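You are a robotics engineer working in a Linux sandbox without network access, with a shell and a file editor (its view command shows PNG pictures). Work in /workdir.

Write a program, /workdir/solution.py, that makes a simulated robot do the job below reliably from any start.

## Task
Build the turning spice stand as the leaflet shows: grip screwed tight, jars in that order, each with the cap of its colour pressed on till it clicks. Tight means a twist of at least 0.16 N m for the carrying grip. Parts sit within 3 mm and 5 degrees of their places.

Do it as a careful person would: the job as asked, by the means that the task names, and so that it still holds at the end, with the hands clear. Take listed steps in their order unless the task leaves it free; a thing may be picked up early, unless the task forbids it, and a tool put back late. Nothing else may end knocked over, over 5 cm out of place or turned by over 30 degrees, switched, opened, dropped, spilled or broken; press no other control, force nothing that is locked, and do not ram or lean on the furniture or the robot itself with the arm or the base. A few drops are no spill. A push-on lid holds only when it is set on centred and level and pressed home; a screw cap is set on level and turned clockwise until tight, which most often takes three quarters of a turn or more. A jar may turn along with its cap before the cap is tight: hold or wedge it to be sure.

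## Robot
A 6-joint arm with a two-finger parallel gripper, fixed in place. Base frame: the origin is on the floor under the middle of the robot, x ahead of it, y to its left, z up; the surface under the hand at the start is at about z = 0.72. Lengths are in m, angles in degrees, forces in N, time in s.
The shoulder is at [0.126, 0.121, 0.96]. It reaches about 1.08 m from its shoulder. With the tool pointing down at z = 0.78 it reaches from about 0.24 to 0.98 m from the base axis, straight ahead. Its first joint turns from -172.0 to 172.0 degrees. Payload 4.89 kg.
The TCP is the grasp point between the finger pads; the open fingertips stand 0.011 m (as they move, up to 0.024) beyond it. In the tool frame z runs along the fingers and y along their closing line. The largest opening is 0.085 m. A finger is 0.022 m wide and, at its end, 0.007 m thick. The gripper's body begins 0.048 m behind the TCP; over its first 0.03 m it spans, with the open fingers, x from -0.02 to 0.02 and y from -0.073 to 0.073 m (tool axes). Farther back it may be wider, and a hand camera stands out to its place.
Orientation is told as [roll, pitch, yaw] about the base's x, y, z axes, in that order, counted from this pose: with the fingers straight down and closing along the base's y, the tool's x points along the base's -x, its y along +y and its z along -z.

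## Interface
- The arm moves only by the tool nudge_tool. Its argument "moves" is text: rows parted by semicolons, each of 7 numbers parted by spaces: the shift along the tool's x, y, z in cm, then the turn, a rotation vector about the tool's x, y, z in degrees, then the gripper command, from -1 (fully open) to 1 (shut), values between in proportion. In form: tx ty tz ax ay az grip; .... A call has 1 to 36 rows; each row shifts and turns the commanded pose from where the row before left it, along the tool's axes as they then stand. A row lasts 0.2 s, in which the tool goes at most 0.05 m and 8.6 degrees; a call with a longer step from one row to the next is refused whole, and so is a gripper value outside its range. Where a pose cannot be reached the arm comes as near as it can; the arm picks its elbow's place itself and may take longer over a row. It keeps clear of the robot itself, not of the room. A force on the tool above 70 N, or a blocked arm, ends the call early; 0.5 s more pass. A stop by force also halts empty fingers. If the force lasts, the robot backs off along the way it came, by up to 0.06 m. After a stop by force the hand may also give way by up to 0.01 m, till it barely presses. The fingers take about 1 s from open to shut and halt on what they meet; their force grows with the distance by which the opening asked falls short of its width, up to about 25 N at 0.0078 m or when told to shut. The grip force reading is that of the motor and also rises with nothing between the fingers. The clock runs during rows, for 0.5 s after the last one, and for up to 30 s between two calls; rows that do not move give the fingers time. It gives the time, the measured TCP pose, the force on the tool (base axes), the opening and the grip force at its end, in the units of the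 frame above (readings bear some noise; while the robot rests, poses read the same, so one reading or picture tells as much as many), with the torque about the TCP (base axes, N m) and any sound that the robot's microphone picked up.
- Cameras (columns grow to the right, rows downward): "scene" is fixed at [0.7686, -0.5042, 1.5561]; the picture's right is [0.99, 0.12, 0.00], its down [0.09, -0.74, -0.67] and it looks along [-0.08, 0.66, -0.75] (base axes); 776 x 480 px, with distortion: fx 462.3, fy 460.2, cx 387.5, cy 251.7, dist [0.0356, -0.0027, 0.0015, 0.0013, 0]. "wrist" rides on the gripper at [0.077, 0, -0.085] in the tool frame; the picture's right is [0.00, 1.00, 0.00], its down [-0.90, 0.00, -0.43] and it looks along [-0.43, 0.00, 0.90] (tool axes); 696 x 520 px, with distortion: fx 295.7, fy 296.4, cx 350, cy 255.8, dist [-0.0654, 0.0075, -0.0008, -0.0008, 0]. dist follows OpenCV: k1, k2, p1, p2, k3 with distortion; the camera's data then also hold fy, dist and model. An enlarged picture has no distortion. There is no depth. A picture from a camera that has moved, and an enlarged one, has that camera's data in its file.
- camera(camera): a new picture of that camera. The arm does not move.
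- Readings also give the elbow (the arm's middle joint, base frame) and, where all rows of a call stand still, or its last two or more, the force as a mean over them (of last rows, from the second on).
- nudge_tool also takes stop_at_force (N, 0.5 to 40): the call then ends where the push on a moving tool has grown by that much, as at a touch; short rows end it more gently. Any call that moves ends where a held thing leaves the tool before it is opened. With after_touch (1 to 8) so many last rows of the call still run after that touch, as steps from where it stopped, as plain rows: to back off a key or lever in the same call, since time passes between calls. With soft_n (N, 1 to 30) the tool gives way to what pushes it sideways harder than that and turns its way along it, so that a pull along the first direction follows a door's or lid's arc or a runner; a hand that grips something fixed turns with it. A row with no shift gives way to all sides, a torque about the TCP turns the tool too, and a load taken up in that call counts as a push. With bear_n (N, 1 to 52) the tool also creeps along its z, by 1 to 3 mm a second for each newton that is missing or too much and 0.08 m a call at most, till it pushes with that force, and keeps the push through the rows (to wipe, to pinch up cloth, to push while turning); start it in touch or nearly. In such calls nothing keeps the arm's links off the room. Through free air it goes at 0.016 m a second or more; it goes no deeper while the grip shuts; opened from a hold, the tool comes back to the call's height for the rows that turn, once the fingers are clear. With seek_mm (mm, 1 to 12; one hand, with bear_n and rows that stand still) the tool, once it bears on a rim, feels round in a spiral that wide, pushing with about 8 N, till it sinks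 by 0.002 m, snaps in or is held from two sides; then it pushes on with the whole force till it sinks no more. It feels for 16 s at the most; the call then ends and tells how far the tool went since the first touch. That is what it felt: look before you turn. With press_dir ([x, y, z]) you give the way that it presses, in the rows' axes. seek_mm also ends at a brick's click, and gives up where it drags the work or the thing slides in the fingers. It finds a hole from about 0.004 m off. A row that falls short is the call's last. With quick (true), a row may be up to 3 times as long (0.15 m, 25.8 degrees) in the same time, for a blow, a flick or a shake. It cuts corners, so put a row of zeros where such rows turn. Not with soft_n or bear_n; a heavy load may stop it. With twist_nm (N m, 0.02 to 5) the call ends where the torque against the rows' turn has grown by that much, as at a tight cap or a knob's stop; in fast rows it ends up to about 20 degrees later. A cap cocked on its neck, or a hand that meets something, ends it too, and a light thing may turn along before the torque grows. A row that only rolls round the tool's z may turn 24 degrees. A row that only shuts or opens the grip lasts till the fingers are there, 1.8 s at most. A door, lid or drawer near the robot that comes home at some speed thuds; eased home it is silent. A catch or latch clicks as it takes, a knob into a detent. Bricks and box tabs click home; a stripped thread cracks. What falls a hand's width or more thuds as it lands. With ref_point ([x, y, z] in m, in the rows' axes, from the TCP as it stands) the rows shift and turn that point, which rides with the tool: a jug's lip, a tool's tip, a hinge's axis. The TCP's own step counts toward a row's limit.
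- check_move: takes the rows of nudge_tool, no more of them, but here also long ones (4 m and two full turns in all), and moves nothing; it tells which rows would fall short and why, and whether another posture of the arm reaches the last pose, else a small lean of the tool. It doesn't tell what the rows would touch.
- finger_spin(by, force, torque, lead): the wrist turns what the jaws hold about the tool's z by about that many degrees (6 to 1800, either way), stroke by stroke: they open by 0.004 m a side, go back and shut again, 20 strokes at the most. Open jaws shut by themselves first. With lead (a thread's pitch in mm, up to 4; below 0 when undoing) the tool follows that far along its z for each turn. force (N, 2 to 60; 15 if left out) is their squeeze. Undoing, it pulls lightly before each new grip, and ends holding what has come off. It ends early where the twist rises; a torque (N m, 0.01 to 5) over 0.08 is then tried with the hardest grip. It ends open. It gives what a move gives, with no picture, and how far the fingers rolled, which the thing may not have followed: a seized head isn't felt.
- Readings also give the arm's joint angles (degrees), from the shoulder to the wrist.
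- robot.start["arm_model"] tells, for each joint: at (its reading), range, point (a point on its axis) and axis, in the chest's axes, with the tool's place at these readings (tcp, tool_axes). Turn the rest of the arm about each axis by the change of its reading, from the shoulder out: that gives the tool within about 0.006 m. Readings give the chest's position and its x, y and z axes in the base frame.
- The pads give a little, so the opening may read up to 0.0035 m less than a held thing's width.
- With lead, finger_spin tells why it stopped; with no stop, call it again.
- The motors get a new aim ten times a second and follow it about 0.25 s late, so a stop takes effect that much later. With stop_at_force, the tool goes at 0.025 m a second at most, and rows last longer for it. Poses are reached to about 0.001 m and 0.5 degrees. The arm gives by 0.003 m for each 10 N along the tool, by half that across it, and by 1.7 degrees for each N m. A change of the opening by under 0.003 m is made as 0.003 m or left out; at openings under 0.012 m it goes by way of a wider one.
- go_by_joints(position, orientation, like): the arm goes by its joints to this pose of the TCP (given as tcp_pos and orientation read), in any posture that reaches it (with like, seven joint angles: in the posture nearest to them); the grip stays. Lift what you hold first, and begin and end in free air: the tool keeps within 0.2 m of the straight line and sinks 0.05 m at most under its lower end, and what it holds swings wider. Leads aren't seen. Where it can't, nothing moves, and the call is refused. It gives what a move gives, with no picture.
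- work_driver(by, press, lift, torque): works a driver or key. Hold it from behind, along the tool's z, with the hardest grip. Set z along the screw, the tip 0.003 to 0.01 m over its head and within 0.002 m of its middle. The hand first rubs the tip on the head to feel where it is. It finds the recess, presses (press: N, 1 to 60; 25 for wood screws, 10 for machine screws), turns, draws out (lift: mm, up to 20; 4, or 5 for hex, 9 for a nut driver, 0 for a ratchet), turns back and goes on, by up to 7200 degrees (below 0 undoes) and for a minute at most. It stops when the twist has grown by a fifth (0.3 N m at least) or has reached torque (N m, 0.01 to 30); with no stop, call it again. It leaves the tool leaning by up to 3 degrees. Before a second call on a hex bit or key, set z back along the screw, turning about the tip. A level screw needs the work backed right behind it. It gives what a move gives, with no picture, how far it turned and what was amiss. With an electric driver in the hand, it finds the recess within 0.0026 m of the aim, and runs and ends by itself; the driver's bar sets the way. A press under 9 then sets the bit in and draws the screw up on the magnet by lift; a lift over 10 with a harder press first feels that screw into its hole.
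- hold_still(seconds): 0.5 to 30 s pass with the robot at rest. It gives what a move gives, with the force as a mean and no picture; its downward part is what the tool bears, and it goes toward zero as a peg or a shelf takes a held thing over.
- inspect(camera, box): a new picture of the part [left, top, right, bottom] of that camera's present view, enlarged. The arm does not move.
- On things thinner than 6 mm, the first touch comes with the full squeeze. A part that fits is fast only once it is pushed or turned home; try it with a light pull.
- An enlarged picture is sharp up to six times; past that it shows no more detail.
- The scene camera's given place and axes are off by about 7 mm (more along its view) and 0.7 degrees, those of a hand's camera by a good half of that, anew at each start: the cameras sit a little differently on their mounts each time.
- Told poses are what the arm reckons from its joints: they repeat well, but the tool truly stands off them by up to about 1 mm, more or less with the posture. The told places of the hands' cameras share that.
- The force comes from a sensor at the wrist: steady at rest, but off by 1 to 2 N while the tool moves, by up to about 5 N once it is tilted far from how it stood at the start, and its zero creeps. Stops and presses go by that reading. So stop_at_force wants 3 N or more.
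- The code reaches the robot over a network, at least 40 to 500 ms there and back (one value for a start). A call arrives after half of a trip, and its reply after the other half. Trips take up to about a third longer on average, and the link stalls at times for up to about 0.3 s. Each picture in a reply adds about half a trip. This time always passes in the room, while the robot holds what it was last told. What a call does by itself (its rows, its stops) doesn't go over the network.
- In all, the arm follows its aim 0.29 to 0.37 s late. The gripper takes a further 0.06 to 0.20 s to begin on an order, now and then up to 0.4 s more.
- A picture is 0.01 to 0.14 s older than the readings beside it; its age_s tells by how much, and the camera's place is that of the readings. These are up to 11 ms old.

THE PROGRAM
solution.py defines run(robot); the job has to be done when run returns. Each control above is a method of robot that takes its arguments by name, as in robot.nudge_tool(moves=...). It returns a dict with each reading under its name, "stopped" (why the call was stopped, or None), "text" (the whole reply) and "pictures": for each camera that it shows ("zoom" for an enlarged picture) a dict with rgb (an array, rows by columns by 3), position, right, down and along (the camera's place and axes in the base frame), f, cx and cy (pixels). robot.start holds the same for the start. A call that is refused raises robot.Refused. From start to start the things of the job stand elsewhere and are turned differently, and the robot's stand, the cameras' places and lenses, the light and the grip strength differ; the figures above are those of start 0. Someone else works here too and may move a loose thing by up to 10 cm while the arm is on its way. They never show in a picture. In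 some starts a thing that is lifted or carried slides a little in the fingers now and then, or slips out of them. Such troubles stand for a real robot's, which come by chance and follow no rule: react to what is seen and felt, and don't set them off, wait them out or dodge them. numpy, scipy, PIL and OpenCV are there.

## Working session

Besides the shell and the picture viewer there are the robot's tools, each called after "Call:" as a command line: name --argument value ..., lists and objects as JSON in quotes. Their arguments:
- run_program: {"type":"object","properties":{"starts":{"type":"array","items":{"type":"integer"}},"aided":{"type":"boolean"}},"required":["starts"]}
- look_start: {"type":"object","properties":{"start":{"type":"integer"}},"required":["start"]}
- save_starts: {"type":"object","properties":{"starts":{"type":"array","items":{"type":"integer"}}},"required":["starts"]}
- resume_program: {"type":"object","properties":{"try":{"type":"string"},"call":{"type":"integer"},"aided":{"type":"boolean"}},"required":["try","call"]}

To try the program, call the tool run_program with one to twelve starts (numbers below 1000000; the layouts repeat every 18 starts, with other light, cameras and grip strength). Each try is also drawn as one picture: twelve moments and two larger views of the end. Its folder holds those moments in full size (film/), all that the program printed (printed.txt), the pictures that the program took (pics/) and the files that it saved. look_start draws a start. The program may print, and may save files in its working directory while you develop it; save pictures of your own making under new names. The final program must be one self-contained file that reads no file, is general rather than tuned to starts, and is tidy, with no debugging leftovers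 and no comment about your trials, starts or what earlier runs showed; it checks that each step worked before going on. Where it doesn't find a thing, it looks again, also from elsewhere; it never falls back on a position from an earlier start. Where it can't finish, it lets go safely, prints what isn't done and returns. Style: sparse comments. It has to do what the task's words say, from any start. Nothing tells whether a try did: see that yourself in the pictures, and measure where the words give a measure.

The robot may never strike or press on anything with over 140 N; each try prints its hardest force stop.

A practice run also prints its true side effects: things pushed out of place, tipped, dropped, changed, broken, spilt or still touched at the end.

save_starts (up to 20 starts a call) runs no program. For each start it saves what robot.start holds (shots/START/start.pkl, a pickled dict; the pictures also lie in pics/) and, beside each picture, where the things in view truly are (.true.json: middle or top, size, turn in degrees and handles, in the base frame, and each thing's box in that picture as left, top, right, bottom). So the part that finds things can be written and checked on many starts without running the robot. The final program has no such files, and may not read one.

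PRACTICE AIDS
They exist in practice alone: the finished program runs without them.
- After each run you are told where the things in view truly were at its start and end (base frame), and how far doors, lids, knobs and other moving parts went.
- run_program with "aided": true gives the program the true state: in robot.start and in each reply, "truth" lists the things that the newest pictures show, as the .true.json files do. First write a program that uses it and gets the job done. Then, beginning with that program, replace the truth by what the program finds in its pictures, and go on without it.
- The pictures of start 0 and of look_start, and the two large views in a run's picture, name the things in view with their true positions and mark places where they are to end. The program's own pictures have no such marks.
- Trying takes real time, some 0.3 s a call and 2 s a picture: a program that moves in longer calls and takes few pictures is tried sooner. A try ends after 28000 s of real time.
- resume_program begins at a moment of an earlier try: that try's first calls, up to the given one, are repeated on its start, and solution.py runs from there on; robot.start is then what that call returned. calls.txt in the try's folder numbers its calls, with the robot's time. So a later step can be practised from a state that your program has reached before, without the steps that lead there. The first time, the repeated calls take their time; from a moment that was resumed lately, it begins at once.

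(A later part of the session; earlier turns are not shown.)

```bash
cd /workdir && sed -n 318,350p src/i_job.py; cat src/g_look.py src/f_motion.py
```

```text
    def recover(self, thing):
        """Clears up after a mishap and looks afresh at what is where."""
        self.free_the_hand()
        if self.rounds and self.finish_in_place(thing):
            self.mark_built(thing)
            return
        if self.grip.built:
            self.check_stand()
        self.survey()

    def missing(self):
        return [thing for thing in self.things if not thing.built]

    def build(self):
        self.find_base()
        attempts, in_doubt = collections.Counter(), True
        while self.missing():
            thing = self.missing()[0]
            attempts[thing] += 1
            if attempts[thing] > ATTEMPTS:
                raise Trouble(f"the {thing.name} could not be fitted")
            try:
                if in_doubt:
                    self.recover(thing)
                else:
                    self.fit(thing)
                    self.mark_built(thing)
                in_doubt = False
                if not self.missing():
                    self.check_stand()
            except (Trouble, self.robot.Refused) as trouble:
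                print(f"Trying again: {trouble}.")
                in_doubt = True


# ---------------------------------------------------------------- looking round

# Where the camera looks on its round (x, y from the post) and which way it faces there.
ROUND = ((0.2, 0.1, 0), (0.38, 0.26, 90), (0.47, 0.05, 0), (0.36, -0.1, -90), (0, -0.15, -90), (-0.36, -0.1, -90),
         (-0.52, 0.08, 180), (-0.46, 0.26, 90), (-0.22, 0.1, 180), (0, 0.1, -90))
WIDE = (0.025,) * 4 + (0.015,) * 3
COARSE = (0.008,) * 4 + (0.004,) * 3
FINE = (0.003, 0.003, 0.002, 0.002, 0.001, 0.001, 0.0006, 0.0006)
SEEN, SURE = 0.3, 0.4


def score(thing, views, pull, reaches=FINE):
    """Fits the thing to the pictures and tells how well they show it."""
    quality = fit([thing], views, reaches, pull)[0]
    return float(np.sqrt(quality * likeness(thing, thing.middle[None], thing.axis[None], views, 0.0008)[0]))


def wrong_way_up(thing, views):
    """A cap's two ends have one outline; the open one is told by the shade of its inner wall."""
    (first, second), t = across(thing.axis), np.radians(np.arange(0, 360, 5))[:, None, None]
    rays = (np.cos(t) * first + np.sin(t) * second) * np.arange(0.011, 0.0176, 0.0005)[:, None]
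    votes = 0.0
    for view in views if thing.shape is CAP else ():
        facing, scale = unit(view.eye - thing.middle) @ thing.axis, view.scale(thing.middle)
        pixels = view.project(thing.point(CAP.height * (facing > 0)) + rays)
        pixels = pixels[view.shows(pixels).all(axis=1)]
        if abs(facing) > 0.35 and len(pixels) > len(rays) / 2:
            level = cv2.GaussianBlur(np.log(view.image.max(axis=2) + 15), (0, 0), max(0.7, 0.0003 * scale))
            hollow = np.percentile(np.ptp(view.sample(level, pixels), axis=1), 72) > 0.17
            votes += facing * abs(facing) * scale * (1 if hollow else -1)
    return votes > 0


def flat_poses(thing):
    """Poses near the thing's own in which it stands or lies flat on the table, the board or a peg."""
    shape = thing.shape
    levels = sorted({TABLE_Z, BOARD_Z, BOARD_Z + shape.perch})
    for level, axis in itertools.product(levels, (UP, -UP, unit(flat(thing.axis)))):
        anchor = shape.height * (1 + axis[2]) / 2  # the upper end is seen best
        foot = thing.point(anchor) - anchor * axis
        sink = foot[2] + axis[2] * shape.height / 2 - rest_height(shape, axis) - level
        if axis @ thing.axis > 0.9 and abs(sink) < 0.005:
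            yield thing.moved(foot - sink * UP, axis)


def settle(thing, views):
    """Refines a rough pose, preferring one in which the thing rests flat. Returns the score."""
    merit = 0.92 * score(thing, views, staying(thing, 0.004, 0.3))
    if thing.shape.reversible and thing.axis[2] < 0:
        thing.turn_over()
    for pose in list(flat_poses(thing)):
        other = score(pose, views, resting(pose), FINE if pose.axis[2] else (0.005,) * 3 + FINE)
        if other > merit:
            thing.foot, thing.axis, merit = pose.foot, pose.axis, other
    if wrong_way_up(thing, views):
        thing.turn_over()
    odd = 38 < thing.tilt < 60 or (thing.tilt > 135 and thing.shape is not CAP)
    return merit * (0.85 if odd else 1.0)


class Lookout(Cell):
    """Finds the station and the parts."""

    def find_base(self):
        """Finds the station in the scene camera, then the post and the hand camera's mount from close by."""
        scene = View(self.robot.start["pictures"]["scene"])
        for attempt in range(3):
            centre = scene.eye + scene.axes[2] * (BOARD_Z - scene.eye[2]) / scene.axes[2][2]
            self.station = find_station(scene, centre, 0.3, bearing(centre) - 90 + np.arange(-75, 76, 2.0), 0.01)
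            self.travel((self.station.place(0, 0, 0.96 + 0.04 * attempt), hanging(self.station.yaw - 90)))
            if self.calibrate():
                return
            self.mount[:] = 0
            self.travel((at_height(self.wide_pose[0], 1.0 + 0.05 * attempt), self.wide_pose[1]))
            scene = View(self.robot.camera(camera="scene")["pictures"]["scene"])
        raise Trouble("the base is not to be seen")

    def calibrate(self):
        views = [self.look()]
        self.station = find_station(views[0], self.station.base.foot, 0.07, [self.station.yaw], 0.005)
        base = self.station.base
        fit([base], views, WIDE + COARSE, resting(base))
        if fit([base.moved(base.foot, UP)], views, COARSE * 2 + FINE, keep_upright)[0] < 0.3:
            return False
        for side, lean in ((-180, 0), (-90, -28), (-90, 22), (-10, 0)):
            axes = hanging(self.station.yaw + side)
            axes = turn(axes[:, 1] * np.radians(lean)) @ axes
            way = self.route((base.point(0.042) - 0.13 * axes[:, 2], axes))
            if way:
                self.follow(way)
                views.append(self.look())
        fit([base], views, WIDE + COARSE, resting(base), self.mount)
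        fit([base], views, COARSE + FINE + (0.0005,) * 3, keep_upright, self.mount)
        if min(fit([base.moved(base.foot, UP)], [view], [0.0005])[0] for view in views) < 0.45:
            return False
        self.gain = white_balance(self.station, views[:1])
        self.arm.offset = UP * (BOARD_Z - base.foot[2])
        self.arm.note(self.arm.reply)
        base.foot, base.axis = at_height(base.foot, BOARD_Z), UP
        return True

    def look_from(self, target, offset, side=None):
        self.face(target, offset, side)
        view = self.look()
        if not self.station.doubt:
            view.hide(self.station.leaflet_corners(), 1)
        return view

    def look_about(self, target, distance, count=3):
        """Pictures of a place from several sides."""
        sights = [unit(UP + 0.55 * heading(self.station.yaw + 90 + side)) for side in range(15, 360, 30)]
        room = np.array([self.station.wall_distance(target + np.outer((0.06, 0.12, distance), sight)).min()
                         for sight in sights])
        free = np.flatnonzero(room >= min(0.025, np.median(room)))
        picks = free[np.linspace(0, len(free), count, endpoint=False).astype(int) + len(free) // (2 * count)]
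        return [self.look_from(target, distance * sights[i]) for i in picks]

    def floor(self, points):
        """The height of what a loose thing would lie on."""
        level, radius = self.station.floor(points), np.linalg.norm(self.station.local(points), axis=-1)
        if any(thing.built and thing.shape is TURNTABLE for thing in self.things):
            level = np.where(radius < TURNTABLE.radius, DECK_Z + 0.005, level)
            for jar in [thing for thing in self.things if thing.built and thing.shape is JAR]:
                level[np.linalg.norm((points - jar.foot)[..., :2], axis=-1) < JAR.radius] = DECK_Z + JAR.height
            return level
        return np.where(radius < BASE.radius, BOARD_Z + 0.012, level)

    def spots(self, taken, centre=None, radius=None):
        """A grid over the table, or over a circle on it, without the places that are taken."""
        x, y = np.meshgrid(np.arange(*TABLE[:2], 0.005), np.arange(*TABLE[2:], 0.005))
        spots = self.station.base.foot + np.column_stack([x.ravel(), y.ravel()]) @ self.station.axes
        if centre is not None:
            spots = spots[np.linalg.norm((spots - centre)[:, :2], axis=1) < radius]
        spots[:, 2] = self.floor(spots) + 0.004
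        free = self.station.wall_distance(spots) > 0.008
        for thing in taken:
            free &= distance_to(thing, spots) > 0
        return spots[free]

    def candidates(self, thing, views, spots, taken):
        """Poses in which the pictures show the thing, as (score, pose), the best first."""
        found = []
        for pose in search(thing, views, spots, self.floor)[:8]:
            merit = settle(pose, [view for view in views if view.shows(view.project(pose.skin())).mean() > 0.3])
            free = all(distance_to(other, pose.middle) > 0 for other in taken)
            if merit > SEEN and free and self.station.wall_distance(pose.skin()).min() > -0.012:
                found.append((merit, pose))
        return sorted(found, key=lambda entry: -entry[0])

    def go_round(self, shift=0):
        """Pictures of the whole table; another shift gives other points of view."""
        aside = 0.07 * heading(137.0 * shift) * (shift > 0)
        return [self.look_from(self.station.place(x, y, BOARD_Z), 0.33 * UP + aside, self.station.yaw + side)
                for x, y, side in ROUND]

    def identify(self, views):
        """Finds all loose parts; each place goes to one part only."""
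        loose = [thing for thing in self.things if not thing.built and thing is not self.carried]
        taken = [thing for thing in self.things if thing.built]
        for group in ([t for t in loose if t.shape is TURNTABLE], [t for t in loose if t.shape is not TURNTABLE]):
            spots, places, poses = self.spots(taken), [], {}
            merits = np.zeros((len(group), 8 * len(group)))
            for i, thing in enumerate(group):
                thing.foot = None
                for merit, pose in self.candidates(thing, views, spots, taken):
                    j = next((j for j, place in enumerate(places) if norm(place - pose.middle) < 0.028), len(places))
                    places[j:j + 1] = places[j:j + 1] or [pose.middle]
                    if merit > merits[i, j]:
                        merits[i, j], poses[i, j] = merit, pose
            for i, j in zip(*linear_sum_assignment(-merits)):
                if (i, j) in poses:
                    group[i].foot, group[i].axis = poses[i, j].foot, poses[i, j].axis
                    taken.append(group[i])

    def look_for(self, thing, radius):
        """Finds the thing within the radius of where it was."""
        taken = self.obstacles(thing)
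        views = self.look_about(thing.middle, 0.17 + radius + 0.5 * thing.shape.radius)
        found = self.candidates(thing, views, self.spots(taken, thing.middle, radius), taken)
        if found and found[0][0] > (SURE if radius < 0.05 else SEEN):
            thing.foot, thing.axis = found[0][1].foot, found[0][1].axis
            return True
        return False

    def locate(self, thing, moved=False):
        """Looks closely at the thing, and round about for it if it has gone."""
        if not moved and self.look_for(thing, 0.03):
            return
        if not (self.look_for(thing, 0.14) and (self.stands_plainly(thing) or self.look_for(thing, 0.03))):
            raise Trouble(f"the {thing.name} is not where it was")

    def stands_plainly(self, thing):
        """Whether it stands upright, far from the board's edge, where it might lean."""
        edge = abs(outside(self.station.local(thing.foot), BOARD))
        return thing.upright and (edge > 0.045 or thing.shape is TURNTABLE)


# ---------------------------------------------------------------- free ways

CAMERA = np.array([0.077, 0.0, -0.085])
SIGHT = unit([-0.14, 0.0, 1.0])
ARM_RADIUS = 0.058


def arm_spheres(elbow, fore, knuckle, wrist, z):
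    left, link = unit(knuckle - fore), unit(wrist - knuckle)
    runs = [(elbow, fore, 8), (fore - 0.02 * left, knuckle, 4), (knuckle - 0.02 * link, wrist, 4),
            (wrist - 0.02 * z, wrist + 0.04 * z, 3), (elbow, elbow + 0.16 * left, 3)]
    return np.vstack([np.linspace(*run) for run in runs])


class Cell:
    """The robot in its station: what is where, what the hand holds, and which ways are free."""

    def __init__(self, robot):
        self.robot, self.arm = robot, Arm(robot)
        self.station = None
        self.mount, self.gain = np.zeros(6), None
        self.wide = View(robot.start["pictures"]["wrist"])
        self.wide_pose = self.arm.p, self.arm.axes
        self.things = []
        self.carried = self.held = self.span = None
        self.failed_grasps = []

    def obstacles(self, *but):
        return [thing for thing in self.things if thing.foot is not None and thing not in but]

    def room(self, poses, points, things):
        """The clearance of the arm and of these points of the hand at each pose."""
        postures = [self.arm.model.solve(p, axes[:, 2]) for p, axes in poses]
        if None in postures:
            return np.full(len(poses), -1.0)
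        spheres = np.array([arm_spheres(*places, axes[:, 2]) for _, axes, places in postures])
        hand = np.array([p + points @ axes.T for p, axes in poses])
        return np.min([self.station.distance(hand, things, upward=3).min(axis=1),
                       self.station.distance(spheres, things).min(axis=1) - ARM_RADIUS,
                       [self.arm.model.self_clearance(joints) for joints, _, _ in postures]], axis=0)

    def load_points(self):
        points = hand_points(self.arm.width if self.held else self.arm.opening)
        return np.vstack([points, self.held.skin()]) if self.held else points

    def within_reach(self, p, axes):
        """The nearest place to p, towards the robot, that the hand gets to."""
        for back in np.arange(0, 0.5, 0.02):
            q = p - back * unit(flat(p))
            if self.arm.model.joints(q, axes, margin=5.0) is not None:
                return q
        return p

    def ways_out(self, pose, level):
        """Corners that lead from a pose back along the fingers, up over the level and away from the leaflet."""
        p, axes = pose
        ways = {}
        for back, lift, ahead in itertools.product((0, 0.05), (0, 0.04, 0.08, 0.14, 0.22), (0, 0.12, 0.24)):
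            places = [p, p - back * axes[:, 2]]
            places.append(self.within_reach(at_height(places[-1], max(places[-1][2], level + lift)), axes))
            places.append(self.within_reach(places[-1] - ahead * self.station.axes[1], axes))
            places = places[:1] + [b for a, b in zip(places, places[1:]) if norm(b - a) > 0.001]
            ways[np.round(places, 4).tobytes()] = [(q, axes) for q in places]
        return list(ways.values())

    def route(self, goal):
        """Corners of a short, free way from here to the goal, or None."""
        start = self.arm.p, self.arm.axes
        points, things = self.load_points(), self.obstacles()
        ends = list(zip((start[0], goal[0]), self.room([start, goal], points, things)))
        if ends[1][1] <= 0:
            return None
        level = BOARD_Z + JAR.height + 0.016 + max(-(points @ axes[2]).min() for _, axes in (start, goal))
        front = at_height(self.station.place(0, -0.17, 0), level + 0.12)
        ways = [[start, goal]] if norm(goal[0] - start[0]) < 0.03 else []
        ways += [out + middle + back[::-1] for out in self.ways_out(start, level) for back in self.ways_out(goal, level)
                 for middle in ([], [(front, hanging(bearing(front) + 90))])]
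        ways.sort(key=lambda way: sum(norm(b[0] - a[0]) + 0.03 for a, b in zip(way, way[1:])))
        known = {}

        def clearance(a, b):
            """The least room on a leg; near the two ends it need only be as much as they have."""
            key = np.round([*a[0], *b[0], *a[1][0], *b[1][0]], 4).tobytes()
            if key not in known:
                try:
                    poses = self.arm.line(a, b, 0.015)
                    room, places = self.room(poses, points, things), np.array([p for p, _ in poses])
                    needed = np.min([0.1 * np.linalg.norm(places - p, axis=1) + own - 0.0015 for p, own in ends], axis=0)
                    known[key] = np.where(room > needed, 1.0, room).min()
                except Trouble:
                    known[key] = -1.0
            return known[key]

        def is_free(way, margin):
            legs = sorted(zip(way, way[1:]), key=lambda leg: leg[0][1] is not leg[1][1])
            return all(clearance(*leg) > margin for leg in legs)

        free = (way[1:] for margin in (0.012, 0.005, 0.001) for way in ways if is_free(way, margin))
        return next(filter(self.arm.can_follow, itertools.islice(free, 12)), None)

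    def travel(self, *goals):
        """Goes to the first of these poses to which there is a free way."""
        way = next(filter(None, map(self.route, goals)), None)
        if way is None:
            raise Trouble("there is no free way")
        self.follow(way)

    def follow(self, way):
        reply = self.arm.go(*way, pause=1)
        if reply["stopped"] or norm(self.arm.p - way[-1][0]) > 0.01:
            raise Trouble(f"the arm did not get through ({reply['stopped'] or 'it fell short'})")

    def take(self, reply, name):
        hand = self.arm.p, self.arm.axes, self.arm.width
        return View(reply["pictures"][name], hand, self.mount, self.gain, self.arm.offset, shaded=name == "zoom")

    def vantages(self, target, offset, side=None):
        """Free poses with the camera near `target + offset`, looking at the target."""
        points, things = self.load_points(), self.obstacles()
        side = bearing(self.arm.axes[:, 0]) if side is None else side
        homeward = unit(flat(self.station.place(0, -0.5, 0) - target))
        for shift, roll in itertools.product(np.arange(0, 1.3, 0.15), (0, 180, 30, -30, 150, -150, 60, -60, 90, -90)):
            sight = -unit(offset + shift * norm(offset) * homeward)
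            axes = tool_axes(sight, heading(side + roll)) @ swing(SIGHT, UP)
            pose = target - sight * norm(offset) - axes @ CAMERA, axes
            if self.arm.model.joints(*pose, margin=6.0) is not None and self.room([pose], points, things)[0] > 0.02:
                yield pose

    def face(self, target, offset, side=None):
        self.travel(*itertools.islice(self.vantages(target, offset, side), 0, 13, 3))

    def look(self):
        return self.take(self.robot.camera(camera="wrist"), "wrist")

    def look_closely(self, point, radius):
        """An enlarged picture of the hand's camera round this point."""
        p, axes = self.wide_pose
        point = p + axes @ (self.arm.axes.T @ (point - self.arm.p) - self.mount[:3])
        half = max(radius * self.wide.scale(point), self.wide.size[1] / 12) * self.wide.size / self.wide.size[1]
        half = np.minimum(half, self.wide.size / 2)
        centre = np.clip(self.wide.project(point), half, self.wide.size - half)
        box = [int(v) for v in (*(centre - half), *(centre + half))]
        return self.take(self.robot.inspect(camera="wrist", box=box), "zoom")
```

Call:
run_program --starts '[18,19,20,21,22,23]'

```text
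start 18: the program ran to its end; ended at 1006 s after 574 calls; force stops 0; side effects: none; picture: runs/014_start18/film.png
truly, at the start (base frame, m): bearing washer middle [0.694, 0.34, 0.742], turned -45.0 degrees; ball ring middle [0.754, 0.28, 0.743], turned -45.0 degrees; bearing washer middle [0.55, 0.501, 0.742], turned -45.0 degrees; turntable middle [0.354, 0.407, 0.748], turned 85.0 degrees; brass collar middle [0.476, 0.559, 0.736], turned -25.0 degrees; salt jar middle [0.924, 0.022, 0.758], turned -31.0 degrees; pepper jar middle [1.054, 0.132, 0.75], turned 103.0 degrees; chilli jar middle [0.822, 0.106, 0.758], turned -45.0 degrees; curry jar middle [0.809, 0.245, 0.758], turned 124.0 degrees; thyme jar middle [0.87, 0.188, 0.758], turned 157.0 degrees; ginger jar middle [1.037, -0.01, 0.754], turned 104.0 degrees; toothpick jar middle [0.865, 0.065, 0.758], turned -57.0 degrees; carrying grip middle [0.583, 0.603, 0.735], turned 68.0 degrees; white jar cap middle [0.695, -0.123, 0.728], turned 12.0 degrees; black jar cap middle [0.457, 0.104, 0.728], turned 173.0 degrees; red jar cap middle [0.758, -0.079, 0.736], turned 128.0 degrees
truly, at the end (base frame, m): turntable middle [0.608, 0.198, 0.78], turned 43.0 degrees; brass collar middle [0.608, 0.199, 0.808], turned -71.0 degrees; salt jar middle [0.682, 0.204, 0.798], turned -86.0 degrees; pepper jar middle [0.65, 0.259, 0.798], turned 10.0 degrees; chilli jar middle [0.587, 0.268, 0.798], turned 43.0 degrees; curry jar middle [0.54, 0.226, 0.798], turned 61.0 degrees; thyme jar middle [0.544, 0.162, 0.798], turned 120.0 degrees; ginger jar middle [0.598, 0.125, 0.798], turned -11.0 degrees; toothpick jar middle [0.659, 0.146, 0.798], turned 101.0 degrees; carrying grip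 middle [0.609, 0.199, 0.856], turned -154.0 degrees; white jar cap middle [0.682, 0.204, 0.828], turned 31.0 degrees; black jar cap middle [0.65, 0.259, 0.828], turned 117.0 degrees; red jar cap middle [0.587, 0.268, 0.828], turned -63.0 degrees; yellow jar cap middle [0.54, 0.226, 0.828], turned -37.0 degrees; green jar cap middle [0.544, 0.162, 0.828], turned -74.0 degrees; orange jar cap middle [0.598, 0.125, 0.828], turned -26.0 degrees
574 The spice stand is built.

start 19: the program ran to its end; ended at 1098 s after 556 calls; force stops 0; side effects: none; picture: runs/014_start19/film.png
truly, at the start (base frame, m): bearing washer middle [0.623, 0.411, 0.742], turned -45.0 degrees; ball ring middle [0.683, 0.351, 0.743], turned -45.0 degrees; bearing washer middle [0.479, 0.571, 0.742], turned -45.0 degrees; turntable middle [0.272, 0.441, 0.748], turned -137.0 degrees; brass collar middle [0.452, 0.697, 0.728], turned 139.0 degrees; salt jar middle [0.972, 0.122, 0.758], turned -24.0 degrees; pepper jar middle [0.808, 0.111, 0.758], turned 38.0 degrees; chilli jar middle [0.751, 0.177, 0.758], turned -45.0 degrees; curry jar middle [0.784, 0.276, 0.758], turned -171.0 degrees; thyme jar middle [0.7, 0.206, 0.758], turned 47.0 degrees; ginger jar middle [0.932, -0.018, 0.741], turned 46.0 degrees; toothpick jar middle [0.909, 0.19, 0.758], turned 66.0 degrees; carrying grip middle [0.404, 0.663, 0.743], turned -90.0 degrees; white jar cap middle [0.72, 0.092, 0.736], turned -45.0 degrees; black jar cap middle [0.495, 0.14, 0.732], turned 80.0 degrees; red jar cap middle [0.788, -0.028, 0.736], turned -161.0 degrees
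truly, at the end (base frame, m): turntable middle [0.539, 0.269, 0.78], turned -177.0 degrees; brass collar middle [0.539, 0.269, 0.808], turned 135.0 degrees; salt jar middle [0.479, 0.311, 0.798], turned 158.0 degrees; pepper jar middle [0.468, 0.248, 0.798], turned 4.0 degrees; chilli jar middle [0.51, 0.201, 0.798], turned 142.0 degrees; curry jar middle [0.573, 0.204, 0.798], turned 146.0 degrees; thyme jar middle [0.611, 0.256, 0.798], turned 3.0 degrees; ginger jar middle [0.594, 0.318, 0.798], turned -102.0 degrees; toothpick jar middle [0.534, 0.343, 0.798], turned -105.0 degrees; carrying grip middle [0.538, 0.269, 0.856], turned -127.0 degrees; white jar cap middle [0.479, 0.311, 0.828], turned -72.0 degrees; black jar cap middle [0.468, 0.248, 0.828], turned -128.0 degrees; red jar cap middle [0.51, 0.201, 0.828], turned -177.0 degrees; yellow jar cap middle [0.573, 0.204, 0.828], turned -77.0 degrees; green jar cap middle [0.611, 0.256, 0.828], turned 42.0 degrees; orange jar cap middle [0.594, 0.318, 0.828], turned -14.0 degrees
556 The spice stand is built.

start 20: the program ran to its end; ended at 1439 s after 748 calls; force stops 0; side effects: none; picture: runs/014_start20/film.png
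truly, at the start (base frame, m): bearing washer middle [0.552, 0.411, 0.742], turned -45.0 degrees; ball ring middle [0.612, 0.351, 0.743], turned -45.0 degrees; bearing washer middle [0.409, 0.571, 0.742], turned -45.0 degrees; turntable middle [0.234, 0.476, 0.748], turned -102.0 degrees; brass collar middle [0.441, 0.641, 0.728], turned 46.0 degrees; salt jar middle [0.897, 0.226, 0.746], turned 94.0 degrees; pepper jar middle [0.713, 0.048, 0.758], turned -13.0 degrees; chilli jar middle [0.66, 0.17, 0.758], turned 22.0 degrees; curry jar middle [0.706, 0.257, 0.758], turned -45.0 degrees; thyme jar middle [0.632, 0.277, 0.758], turned -75.0 degrees; ginger jar middle [0.79, 0.242, 0.758], turned 80.0 degrees; toothpick jar middle [0.883, 0.027, 0.741], turned -141.0 degrees; carrying grip middle [0.281, 0.718, 0.743], turned -4.0 degrees; white jar cap middle [0.606, -0.116, 0.728], turned 51.0 degrees; black jar cap middle [0.52, 0.125, 0.736], turned -45.0 degrees; red jar cap middle [0.706, -0.096, 0.735], turned 4.0 degrees
truly, at the end (base frame, m): turntable middle [0.467, 0.27, 0.78], turned -137.0 degrees; brass collar middle [0.467, 0.27, 0.808], turned -50.0 degrees; salt jar middle [0.49, 0.2, 0.798], turned -13.0 degrees; pepper jar middle [0.536, 0.242, 0.798], turned -40.0 degrees; chilli jar middle [0.531, 0.306, 0.798], turned -25.0 degrees; curry jar middle [0.479, 0.342, 0.798], turned -111.0 degrees; thyme jar middle [0.417, 0.324, 0.798], turned 157.0 degrees; ginger jar middle [0.395, 0.264, 0.798], turned 160.0 degrees; toothpick jar middle [0.426, 0.208, 0.798], turned -158.0 degrees; carrying grip middle [0.468, 0.269, 0.856], turned -14.0 degrees; white jar cap middle [0.49, 0.2, 0.828], turned 50.0 degrees; black jar cap middle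 [0.536, 0.242, 0.828], turned 128.0 degrees; red jar cap middle [0.531, 0.306, 0.828], turned -61.0 degrees; yellow jar cap middle [0.479, 0.342, 0.828], turned -114.0 degrees; green jar cap middle [0.417, 0.324, 0.828], turned -89.0 degrees; orange jar cap middle [0.395, 0.264, 0.828], turned 80.0 degrees
74 Trying again: the arm did not get through (stopped in row 5: the held thing left the tool; the commanded pose is now the measured one).
357 Trying again: the arm did not get through (stopped in row 5: the held thing left the tool; the commanded pose is now the measured one).
594 Trying again: the arm did not get through (stopped in row 11: the held thing left the tool; the commanded pose is now the measured one).
748 The spice stand is built.

start 21: the program ran to its end; ended at 1495 s after 727 calls; force stops 0; side effects: none; picture: runs/014_start21/film.png
truly, at the start (base frame, m): bearing washer middle [0.764, 0.34, 0.742], turned -45.0 degrees; ball ring middle [0.824, 0.28, 0.743], turned -45.0 degrees; bearing washer middle [0.621, 0.501, 0.742], turned -45.0 degrees; turntable middle [0.479, 0.395, 0.748], turned -45.0 degrees; brass collar middle [0.554, 0.651, 0.734], turned -58.0 degrees; salt jar middle [0.919, -0.016, 0.758], turned -51.0 degrees; pepper jar middle [0.941, 0.164, 0.758], turned -138.0 degrees; chilli jar middle [1.063, 0.036, 0.758], turned 103.0 degrees; curry jar middle [0.889, 0.247, 0.758], turned -43.0 degrees; thyme jar middle [0.864, 0.12, 0.758], turned 167.0 degrees; ginger jar middle [1.078, 0.19, 0.742], turned -64.0 degrees; toothpick jar middle [0.983, -0.048, 0.758], turned -85.0 degrees; carrying grip middle [0.458, 0.64, 0.743], turned 10.0 degrees; white jar cap middle [0.833, 0.047, 0.736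], turned -136.0 degrees; black jar cap middle [0.524, 0.226, 0.736], turned 37.0 degrees; red jar cap middle [0.798, -0.094, 0.732], turned 113.0 degrees
truly, at the end (base frame, m): turntable middle [0.68, 0.199, 0.78], turned 89.0 degrees; brass collar middle [0.68, 0.199, 0.808], turned 112.0 degrees; salt jar middle [0.614, 0.168, 0.798], turned -2.0 degrees; pepper jar middle [0.663, 0.127, 0.798], turned -179.0 degrees; chilli jar middle [0.725, 0.141, 0.798], turned 43.0 degrees; curry jar middle [0.753, 0.198, 0.798], turned -114.0 degrees; thyme jar middle [0.726, 0.256, 0.798], turned -155.0 degrees; ginger jar middle [0.665, 0.27, 0.798], turned -83.0 degrees; toothpick jar middle [0.614, 0.231, 0.798], turned 165.0 degrees; carrying grip middle [0.68, 0.199, 0.856], turned -176.0 degrees; white jar cap middle [0.614, 0.168, 0.828], turned -164.0 degrees; black jar cap middle [0.663, 0.127, 0.828], turned -9.0 degrees; red jar cap middle [0.725, 0.141, 0.828], turned 168.0 degrees; yellow jar cap middle [0.753, 0.198, 0.828], turned 95.0 degrees; green jar cap middle [0.726, 0.256, 0.828], turned 139.0 degrees; orange jar cap middle [0.665, 0.27, 0.828], turned 152.0 degrees
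307 Trying again: the arm did not get through (stopped in row 4: the held thing left the tool; the commanded pose is now the measured one).
484 Trying again: the salt jar has not been found.
727 The spice stand is built.

start 22: the program ran to its end; ended at 1156 s after 654 calls; force stops 0; side effects: none; picture: runs/014_start22/film.png
truly, at the start (base frame, m): bearing washer middle [0.658, 0.375, 0.742], turned -45.0 degrees; ball ring middle [0.718, 0.315, 0.743], turned -45.0 degrees; bearing washer middle [0.515, 0.536, 0.742], turned -45.0 degrees; turntable middle [0.324, 0.448, 0.748], turned 112.0 degrees; brass collar middle [0.384, 0.739, 0.733], turned -10.0 degrees; salt jar middle [0.786, 0.122, 0.758], turned 50.0 degrees; pepper jar middle [0.686, 0.071, 0.758], turned -45.0 degrees; chilli jar middle [0.932, -0.014, 0.758], turned -139.0 degrees; curry jar middle [0.812, 0.221, 0.758], turned -45.0 degrees; thyme jar middle [0.693, 0.156, 0.758], turned -178.0 degrees; ginger jar middle [0.93, 0.262, 0.741], turned -40.0 degrees; toothpick jar middle [0.841, 0.05, 0.758], turned 142.0 degrees; carrying grip middle [0.356, 0.66, 0.743], turned -161.0 degrees; white jar cap middle [0.75, 0.03, 0.736], turned -82.0 degrees; black jar cap middle [0.593, 0.076, 0.736], turned 53.0 degrees; red jar cap middle [0.604, -0.041, 0.728], turned -45.0 degrees
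truly, at the end (base frame, m): turntable middle [0.574, 0.235, 0.78], turned 70.0 degrees; brass collar middle [0.574, 0.234, 0.808], turned 111.0 degrees; salt jar middle [0.533, 0.173, 0.798], turned 127.0 degrees; pepper jar middle [0.596, 0.164, 0.798], turned -78.0 degrees; chilli jar middle [0.643, 0.209, 0.798], turned -163.0 degrees; curry jar middle [0.637, 0.272, 0.798], turned -100.0 degrees; thyme jar middle [0.583, 0.308, 0.798], turned 104.0 degrees; ginger jar middle [0.522, 0.288, 0.798], turned -98.0 degrees; toothpick jar middle [0.501, 0.227, 0.798], turned -101.0 degrees; carrying grip middle [0.573, 0.234, 0.856], turned -123.0 degrees; white jar cap middle [0.533, 0.173, 0.828], turned -108.0 degrees; black jar cap middle [0.596, 0.164, 0.828], turned -170.0 degrees; red jar cap middle [0.643, 0.209, 0.828], turned -73.0 degrees; yellow jar cap middle [0.637, 0.272, 0.828], turned -93.0 degrees; green jar cap middle [0.583, 0.308, 0.828], turned -98.0 degrees; orange jar cap middle [0.522, 0.288, 0.828], turned -71.0 degrees
239 Trying again: the arm did not get through (stopped in row 5: the held thing left the tool; the commanded pose is now the measured one).
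421 Trying again: the salt jar has not been found.
654 The spice stand is built.

start 23: the program ran to its end; ended at 1350 s after 711 calls; force stops 0; side effects: none; picture: runs/014_start23/film.png
truly, at the start (base frame, m): bearing washer middle [0.623, 0.411, 0.742], turned -45.0 degrees; ball ring middle [0.683, 0.351, 0.743], turned -45.0 degrees; bearing washer middle [0.479, 0.571, 0.742], turned -45.0 degrees; turntable middle [0.264, 0.407, 0.748], turned -172.0 degrees; brass collar middle [0.291, 0.692, 0.736], turned 58.0 degrees; salt jar middle [0.96, 0.132, 0.758], turned 124.0 degrees; pepper jar middle [0.832, 0.192, 0.758], turned -127.0 degrees; chilli jar middle [0.758, 0.122, 0.758], turned -153.0 degrees; curry jar middle [0.746, 0.315, 0.758], turned 26.0 degrees; thyme jar middle [0.501, 0.434, 0.758], turned 114.0 degrees; ginger jar middle [0.89, 0.06, 0.758], turned 131.0 degrees; toothpick jar middle [0.883, 0.305, 0.741], turned 143.0 degrees; carrying grip middle [0.263, 0.829, 0.735], turned 126.0 degrees; white jar cap middle [0.675, -0.039, 0.732], turned -42.0 degrees; black jar cap middle [0.416, 0.153, 0.728], turned -113.0 degrees; red jar cap middle [0.848, -0.054, 0.732], turned -72.0 degrees
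truly, at the end (base frame, m): turntable middle [0.539, 0.27, 0.78], turned 149.0 degrees; brass collar middle [0.538, 0.269, 0.808], turned 96.0 degrees; salt jar middle [0.47, 0.292, 0.798], turned -47.0 degrees; pepper jar middle [0.478, 0.23, 0.798], turned -166.0 degrees; chilli jar middle [0.531, 0.196, 0.798], turned -177.0 degrees; curry jar middle [0.592, 0.218, 0.798], turned -16.0 degrees; thyme jar middle [0.612, 0.279, 0.798], turned -67.0 degrees; ginger jar middle [0.576, 0.332, 0.798], turned 150.0 degrees; toothpick jar middle [0.512, 0.338, 0.798], turned 12.0 degrees; carrying grip middle [0.538, 0.27, 0.856], turned -2.0 degrees; white jar cap middle [0.47, 0.292, 0.828], turned -119.0 degrees; black jar cap middle [0.478, 0.23, 0.828], turned -145.0 degrees; red jar cap middle [0.531, 0.196, 0.828], turned -137.0 degrees; yellow jar cap middle [0.592, 0.218, 0.828], turned -74.0 degrees; green jar cap middle [0.612, 0.279, 0.828], turned 60.0 degrees; orange jar cap middle [0.576, 0.332, 0.828], turned 68.0 degrees
186 Trying again: the arm did not get through (stopped in row 6: the held thing left the tool; the commanded pose is now the measured one).
343 Trying again: the arm did not get through (stopped in row 6: the held thing left the tool; the commanded pose is now the measured one).
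711 The spice stand is built.
```

View /workdir/runs/014_start21/film.png

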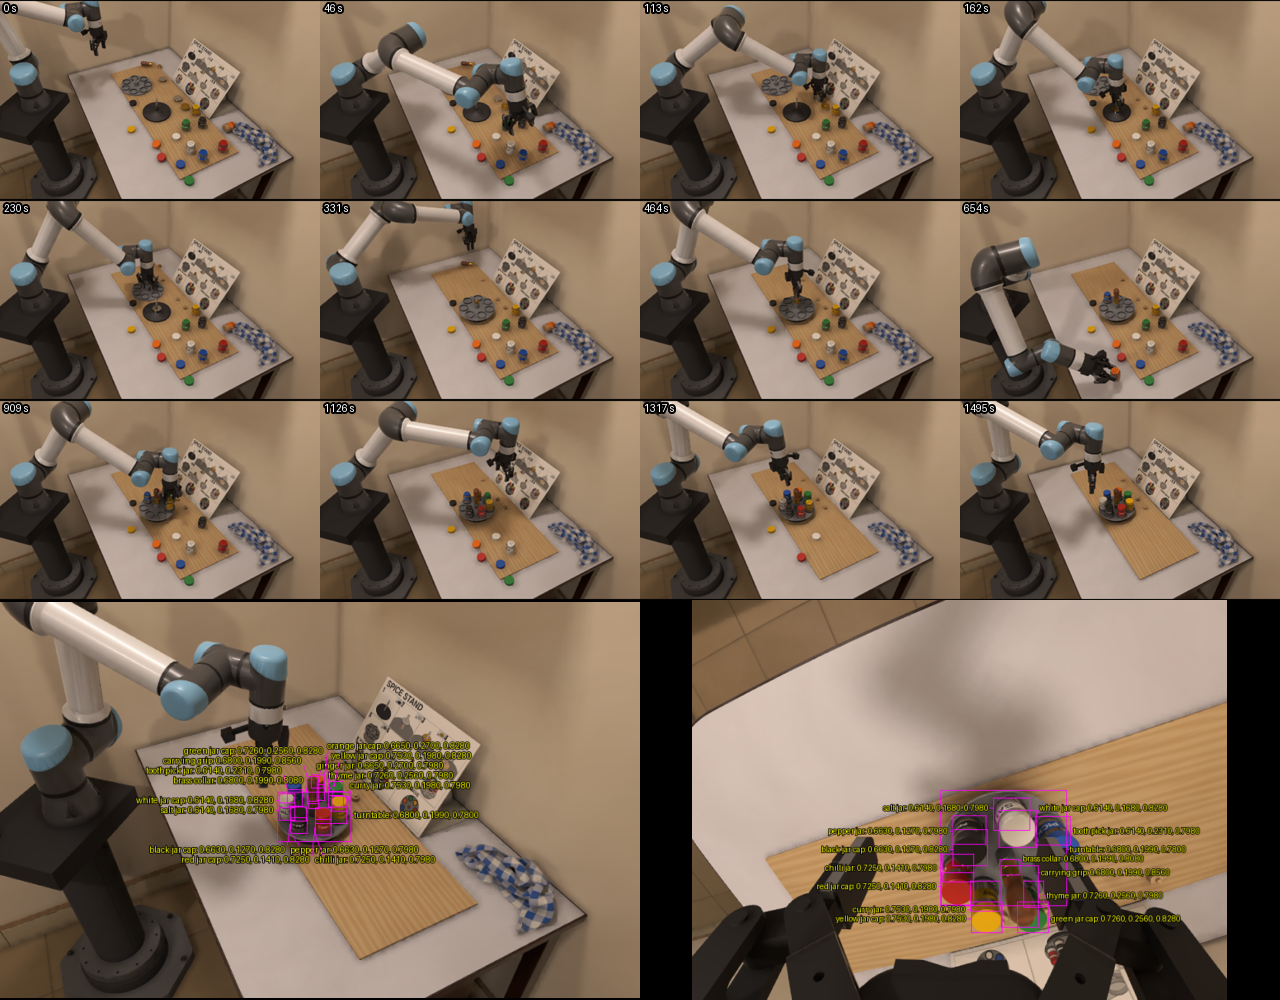

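```bash
cd /workdir; for s in 21 22; do echo == $s; grep -n "survey\|Trying" runs/014_start$s/trace.txt | cut -c1-1100; done; for s in 18 19 20 21 22 23; do echo $s snaps $(grep -c "snap" runs/014_start$s/trace.txt); grep "finger_spin" runs/014_start$s/trace.txt | cut -c1-330; done
```

```text
== 21
2:[47 75] survey (np.float64(-45.2), [0.8, 4.0], ['lower washer [-41.7, 162.8] t0', 'ball ring [43.9, 163.0] t0', 'upper washer [-256.1, 174.9] t0', 'turntable [-282.2, -0.5] t0', 'brass collar [-410.3, 232.8] t31', 'carrying grip [-470.9, 157.7] t90', 'toothpick jar [387.5, 43.7] t0', 'ginger jar [286.4, 279.8] t90', 'thyme jar [184.6, 78.4] t0', 'curry jar [112.9, 185.9] t2', 'chilli jar [384.4, 160.0] t0', 'pepper jar [208.8, 163.8] t0', 'salt jar [319.5, 20.6] t0', 'blue cap [366.7, -61.4] t0', 'orange cap [210.5, -105.5] t23', 'green cap [452.8, -68.8] t6', 'yellow cap [54.9, -175.6] t0', 'red cap [289.2, -119.7] t13', 'black cap [-130.1, -88.2] t0', 'white cap [214.5, 4.2] t0'])
88:[307 678] Trying again: the arm did not get through (stopped in row 4: the held thing left the tool; the commanded pose is now the measured one).
91:[346 746] survey (np.float64(-45.2), [0.8, 4.0], ['ginger jar [391.0, -200.4] t2', 'thyme jar [183.5, 80.1] t7', 'curry jar [112.7, 185.9] t2', 'chilli jar [384.4, 159.6] t0', 'pepper jar [208.5, 163.6] t0', 'salt jar MISSING', 'blue cap [366.6, -61.1] t0', 'orange cap [210.4, -105.3] t22', 'green cap [452.6, -69.0] t0', 'yellow cap [55.3, -176.3] t0', 'red cap [289.4, -120.0] t13', 'black cap [-129.9, -87.9] t0', 'white cap [214.6, 4.5] t0'])
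144:[484 1032] Trying again: the salt jar has not been found.
152:[522 1102] survey (np.float64(-45.2), [0.8, 4.0], ['salt jar [319.7, 20.2] t0', 'blue cap [367.3, -61.2] t0', 'orange cap [210.9, -105.7] t21', 'green cap [452.8, -68.5] t0', 'yellow cap [55.8, -175.1] t0', 'red cap [289.5, -120.1] t15', 'black cap [-130.0, -88.5] t0', 'white cap [214.9, 4.1] t0'])
== 22
2:[48 64] survey (np.float64(-45.4), [13.3, 8.1], ['lower washer [-253.0, 169.3] t0', 'ball ring [46.9, 159.5] t0', 'upper washer [-38.7, 158.9] t0', 'turntable [-324.7, -28.4] t0', 'brass collar [-489.1, 218.1] t35', 'carrying grip [-453.8, 142.9] t90', 'toothpick jar [321.5, 60.3] t0', 'ginger jar [233.4, 272.4] t90', 'thyme jar [142.5, 29.2] t0', 'curry jar [179.7, 160.3] t0', 'chilli jar [431.4, 80.2] t0', 'pepper jar [198.1, -35.6] t0', 'salt jar [231.2, 71.6] t0', 'blue cap [438.4, -102.3] t13', 'orange cap [331.7, -92.9] t0', 'green cap [410.0, 0.0] t0', 'yellow cap [-74.3, -180.2] t0', 'red cap [220.4, -172.5] t0', 'black cap [128.3, -98.3] t0', 'white cap [272.0, -19.0] t0'])
68:[239 475] Trying again: the arm did not get through (stopped in row 5: the held thing left the tool; the commanded pose is now the measured one).
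71:[277 530] survey (np.float64(-45.4), [13.3, 8.1], ['ginger jar [213.2, 264.8] t90', 'thyme jar [142.5, 29.1] t0', 'curry jar [179.9, 160.5] t0', 'chilli jar [431.5, 80.0] t0', 'pepper jar [198.0, -35.8] t0', 'salt jar MISSING', 'blue cap [438.6, -102.6] t13', 'orange cap [331.9, -93.2] t0', 'green cap [410.1, -0.1] t0', 'yellow cap [-73.9, -180.1] t0', 'red cap [220.5, -172.6] t0', 'black cap [128.4, -98.4] t0', 'white cap [272.0, -19.3] t0'])
124:[421 791] Trying again: the salt jar has not been found.
132:[459 841] survey (np.float64(-45.4), [13.3, 8.1], ['salt jar [228.6, 69.1] t0', 'blue cap [439.2, -102.5] t13', 'orange cap [331.7, -92.8] t0', 'green cap [409.9, -0.0] t0', 'yellow cap [-74.4, -180.1] t0', 'red cap [220.5, -172.6] t0', 'black cap [128.5, -98.3] t0', 'white cap [272.0, -19.0] t0'])
18 snaps 7
[194 383]     finger_spin {'by': 1800, 'force': 20, 'torque': 0.25, 'lead': 1.25} [0.4, -0.4, 0.5] z 0.8841 fingers rolled: 1090.0 | strokes: 7
[195 421]     finger_spin {'by': 1800, 'force': 20, 'torque': 0.25, 'lead': 1.25} [0.7, -0.2, 1.1] z 0.8823 fingers rolled: 308.0 | strokes: 4 | stopped: the twist at the wrist rose to the torque asked for
19 snaps 7
[183 419]     finger_spin {'by': 1800, 'force': 20, 'torque': 0.25, 'lead': 1.25} [0.5, 0.0, -0.1] z 0.8826 fingers rolled: 1080.0 | strokes: 7
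[184 457]     finger_spin {'by': 1800, 'force': 20, 'torque': 0.25, 'lead': 1.25} [0.9, -0.5, -0.9] z 0.8823 fingers rolled: 305.0 | strokes: 4 | stopped: the twist at the wrist rose to the torque asked for
20 snaps 7
[273 572]     finger_spin {'by': 1800, 'force': 20, 'torque': 0.25, 'lead': 1.25} [0.1, 0.5, -0.3] z 0.8844 fingers rolled: 1080.0 | strokes: 7
[274 610]     finger_spin {'by': 1800, 'force': 20, 'torque': 0.25, 'lead': 1.25} [-0.3, 0.0, -0.2] z 0.8833 fingers rolled: 304.0 | strokes: 4 | stopped: the twist at the wrist rose to the torque asked for
21 snaps 7
[206 464]     finger_spin {'by': 1800, 'force': 20, 'torque': 0.25, 'lead': 1.25} [-0.8, -1.6, 0.0] z 0.882 fingers rolled: 1090.0 | strokes: 7
[207 502]     finger_spin {'by': 1800, 'force': 20, 'torque': 0.25, 'lead': 1.25} [-0.9, -1.1, 0.6] z 0.8814 fingers rolled: 302.0 | strokes: 4 | stopped: the twist at the wrist rose to the torque asked for
22 snaps 7
[195 375]     finger_spin {'by': 1800, 'force': 20, 'torque': 0.25, 'lead': 1.25} [-0.5, -0.5, -0.7] z 0.8847 fingers rolled: 1090.0 | strokes: 7
[196 412]     finger_spin {'by': 1800, 'force': 20, 'torque': 0.25, 'lead': 1.25} [-0.5, 0.4, 1.0] z 0.884 fingers rolled: 295.0 | strokes: 4 | stopped: the twist at the wrist rose to the torque asked for
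23 snaps 7
[256 544]     finger_spin {'by': 1800, 'force': 20, 'torque': 0.25, 'lead': 1.25} [-1.3, -0.3, 0.2] z 0.8844 fingers rolled: 1080.0 | strokes: 7
[257 582]     finger_spin {'by': 1800, 'force': 20, 'torque': 0.25, 'lead': 1.25} [-0.6, -0.4, 0.6] z 0.8841 fingers rolled: 302.0 | strokes: 4 | stopped: the twist at the wrist rose to the torque asked for
```

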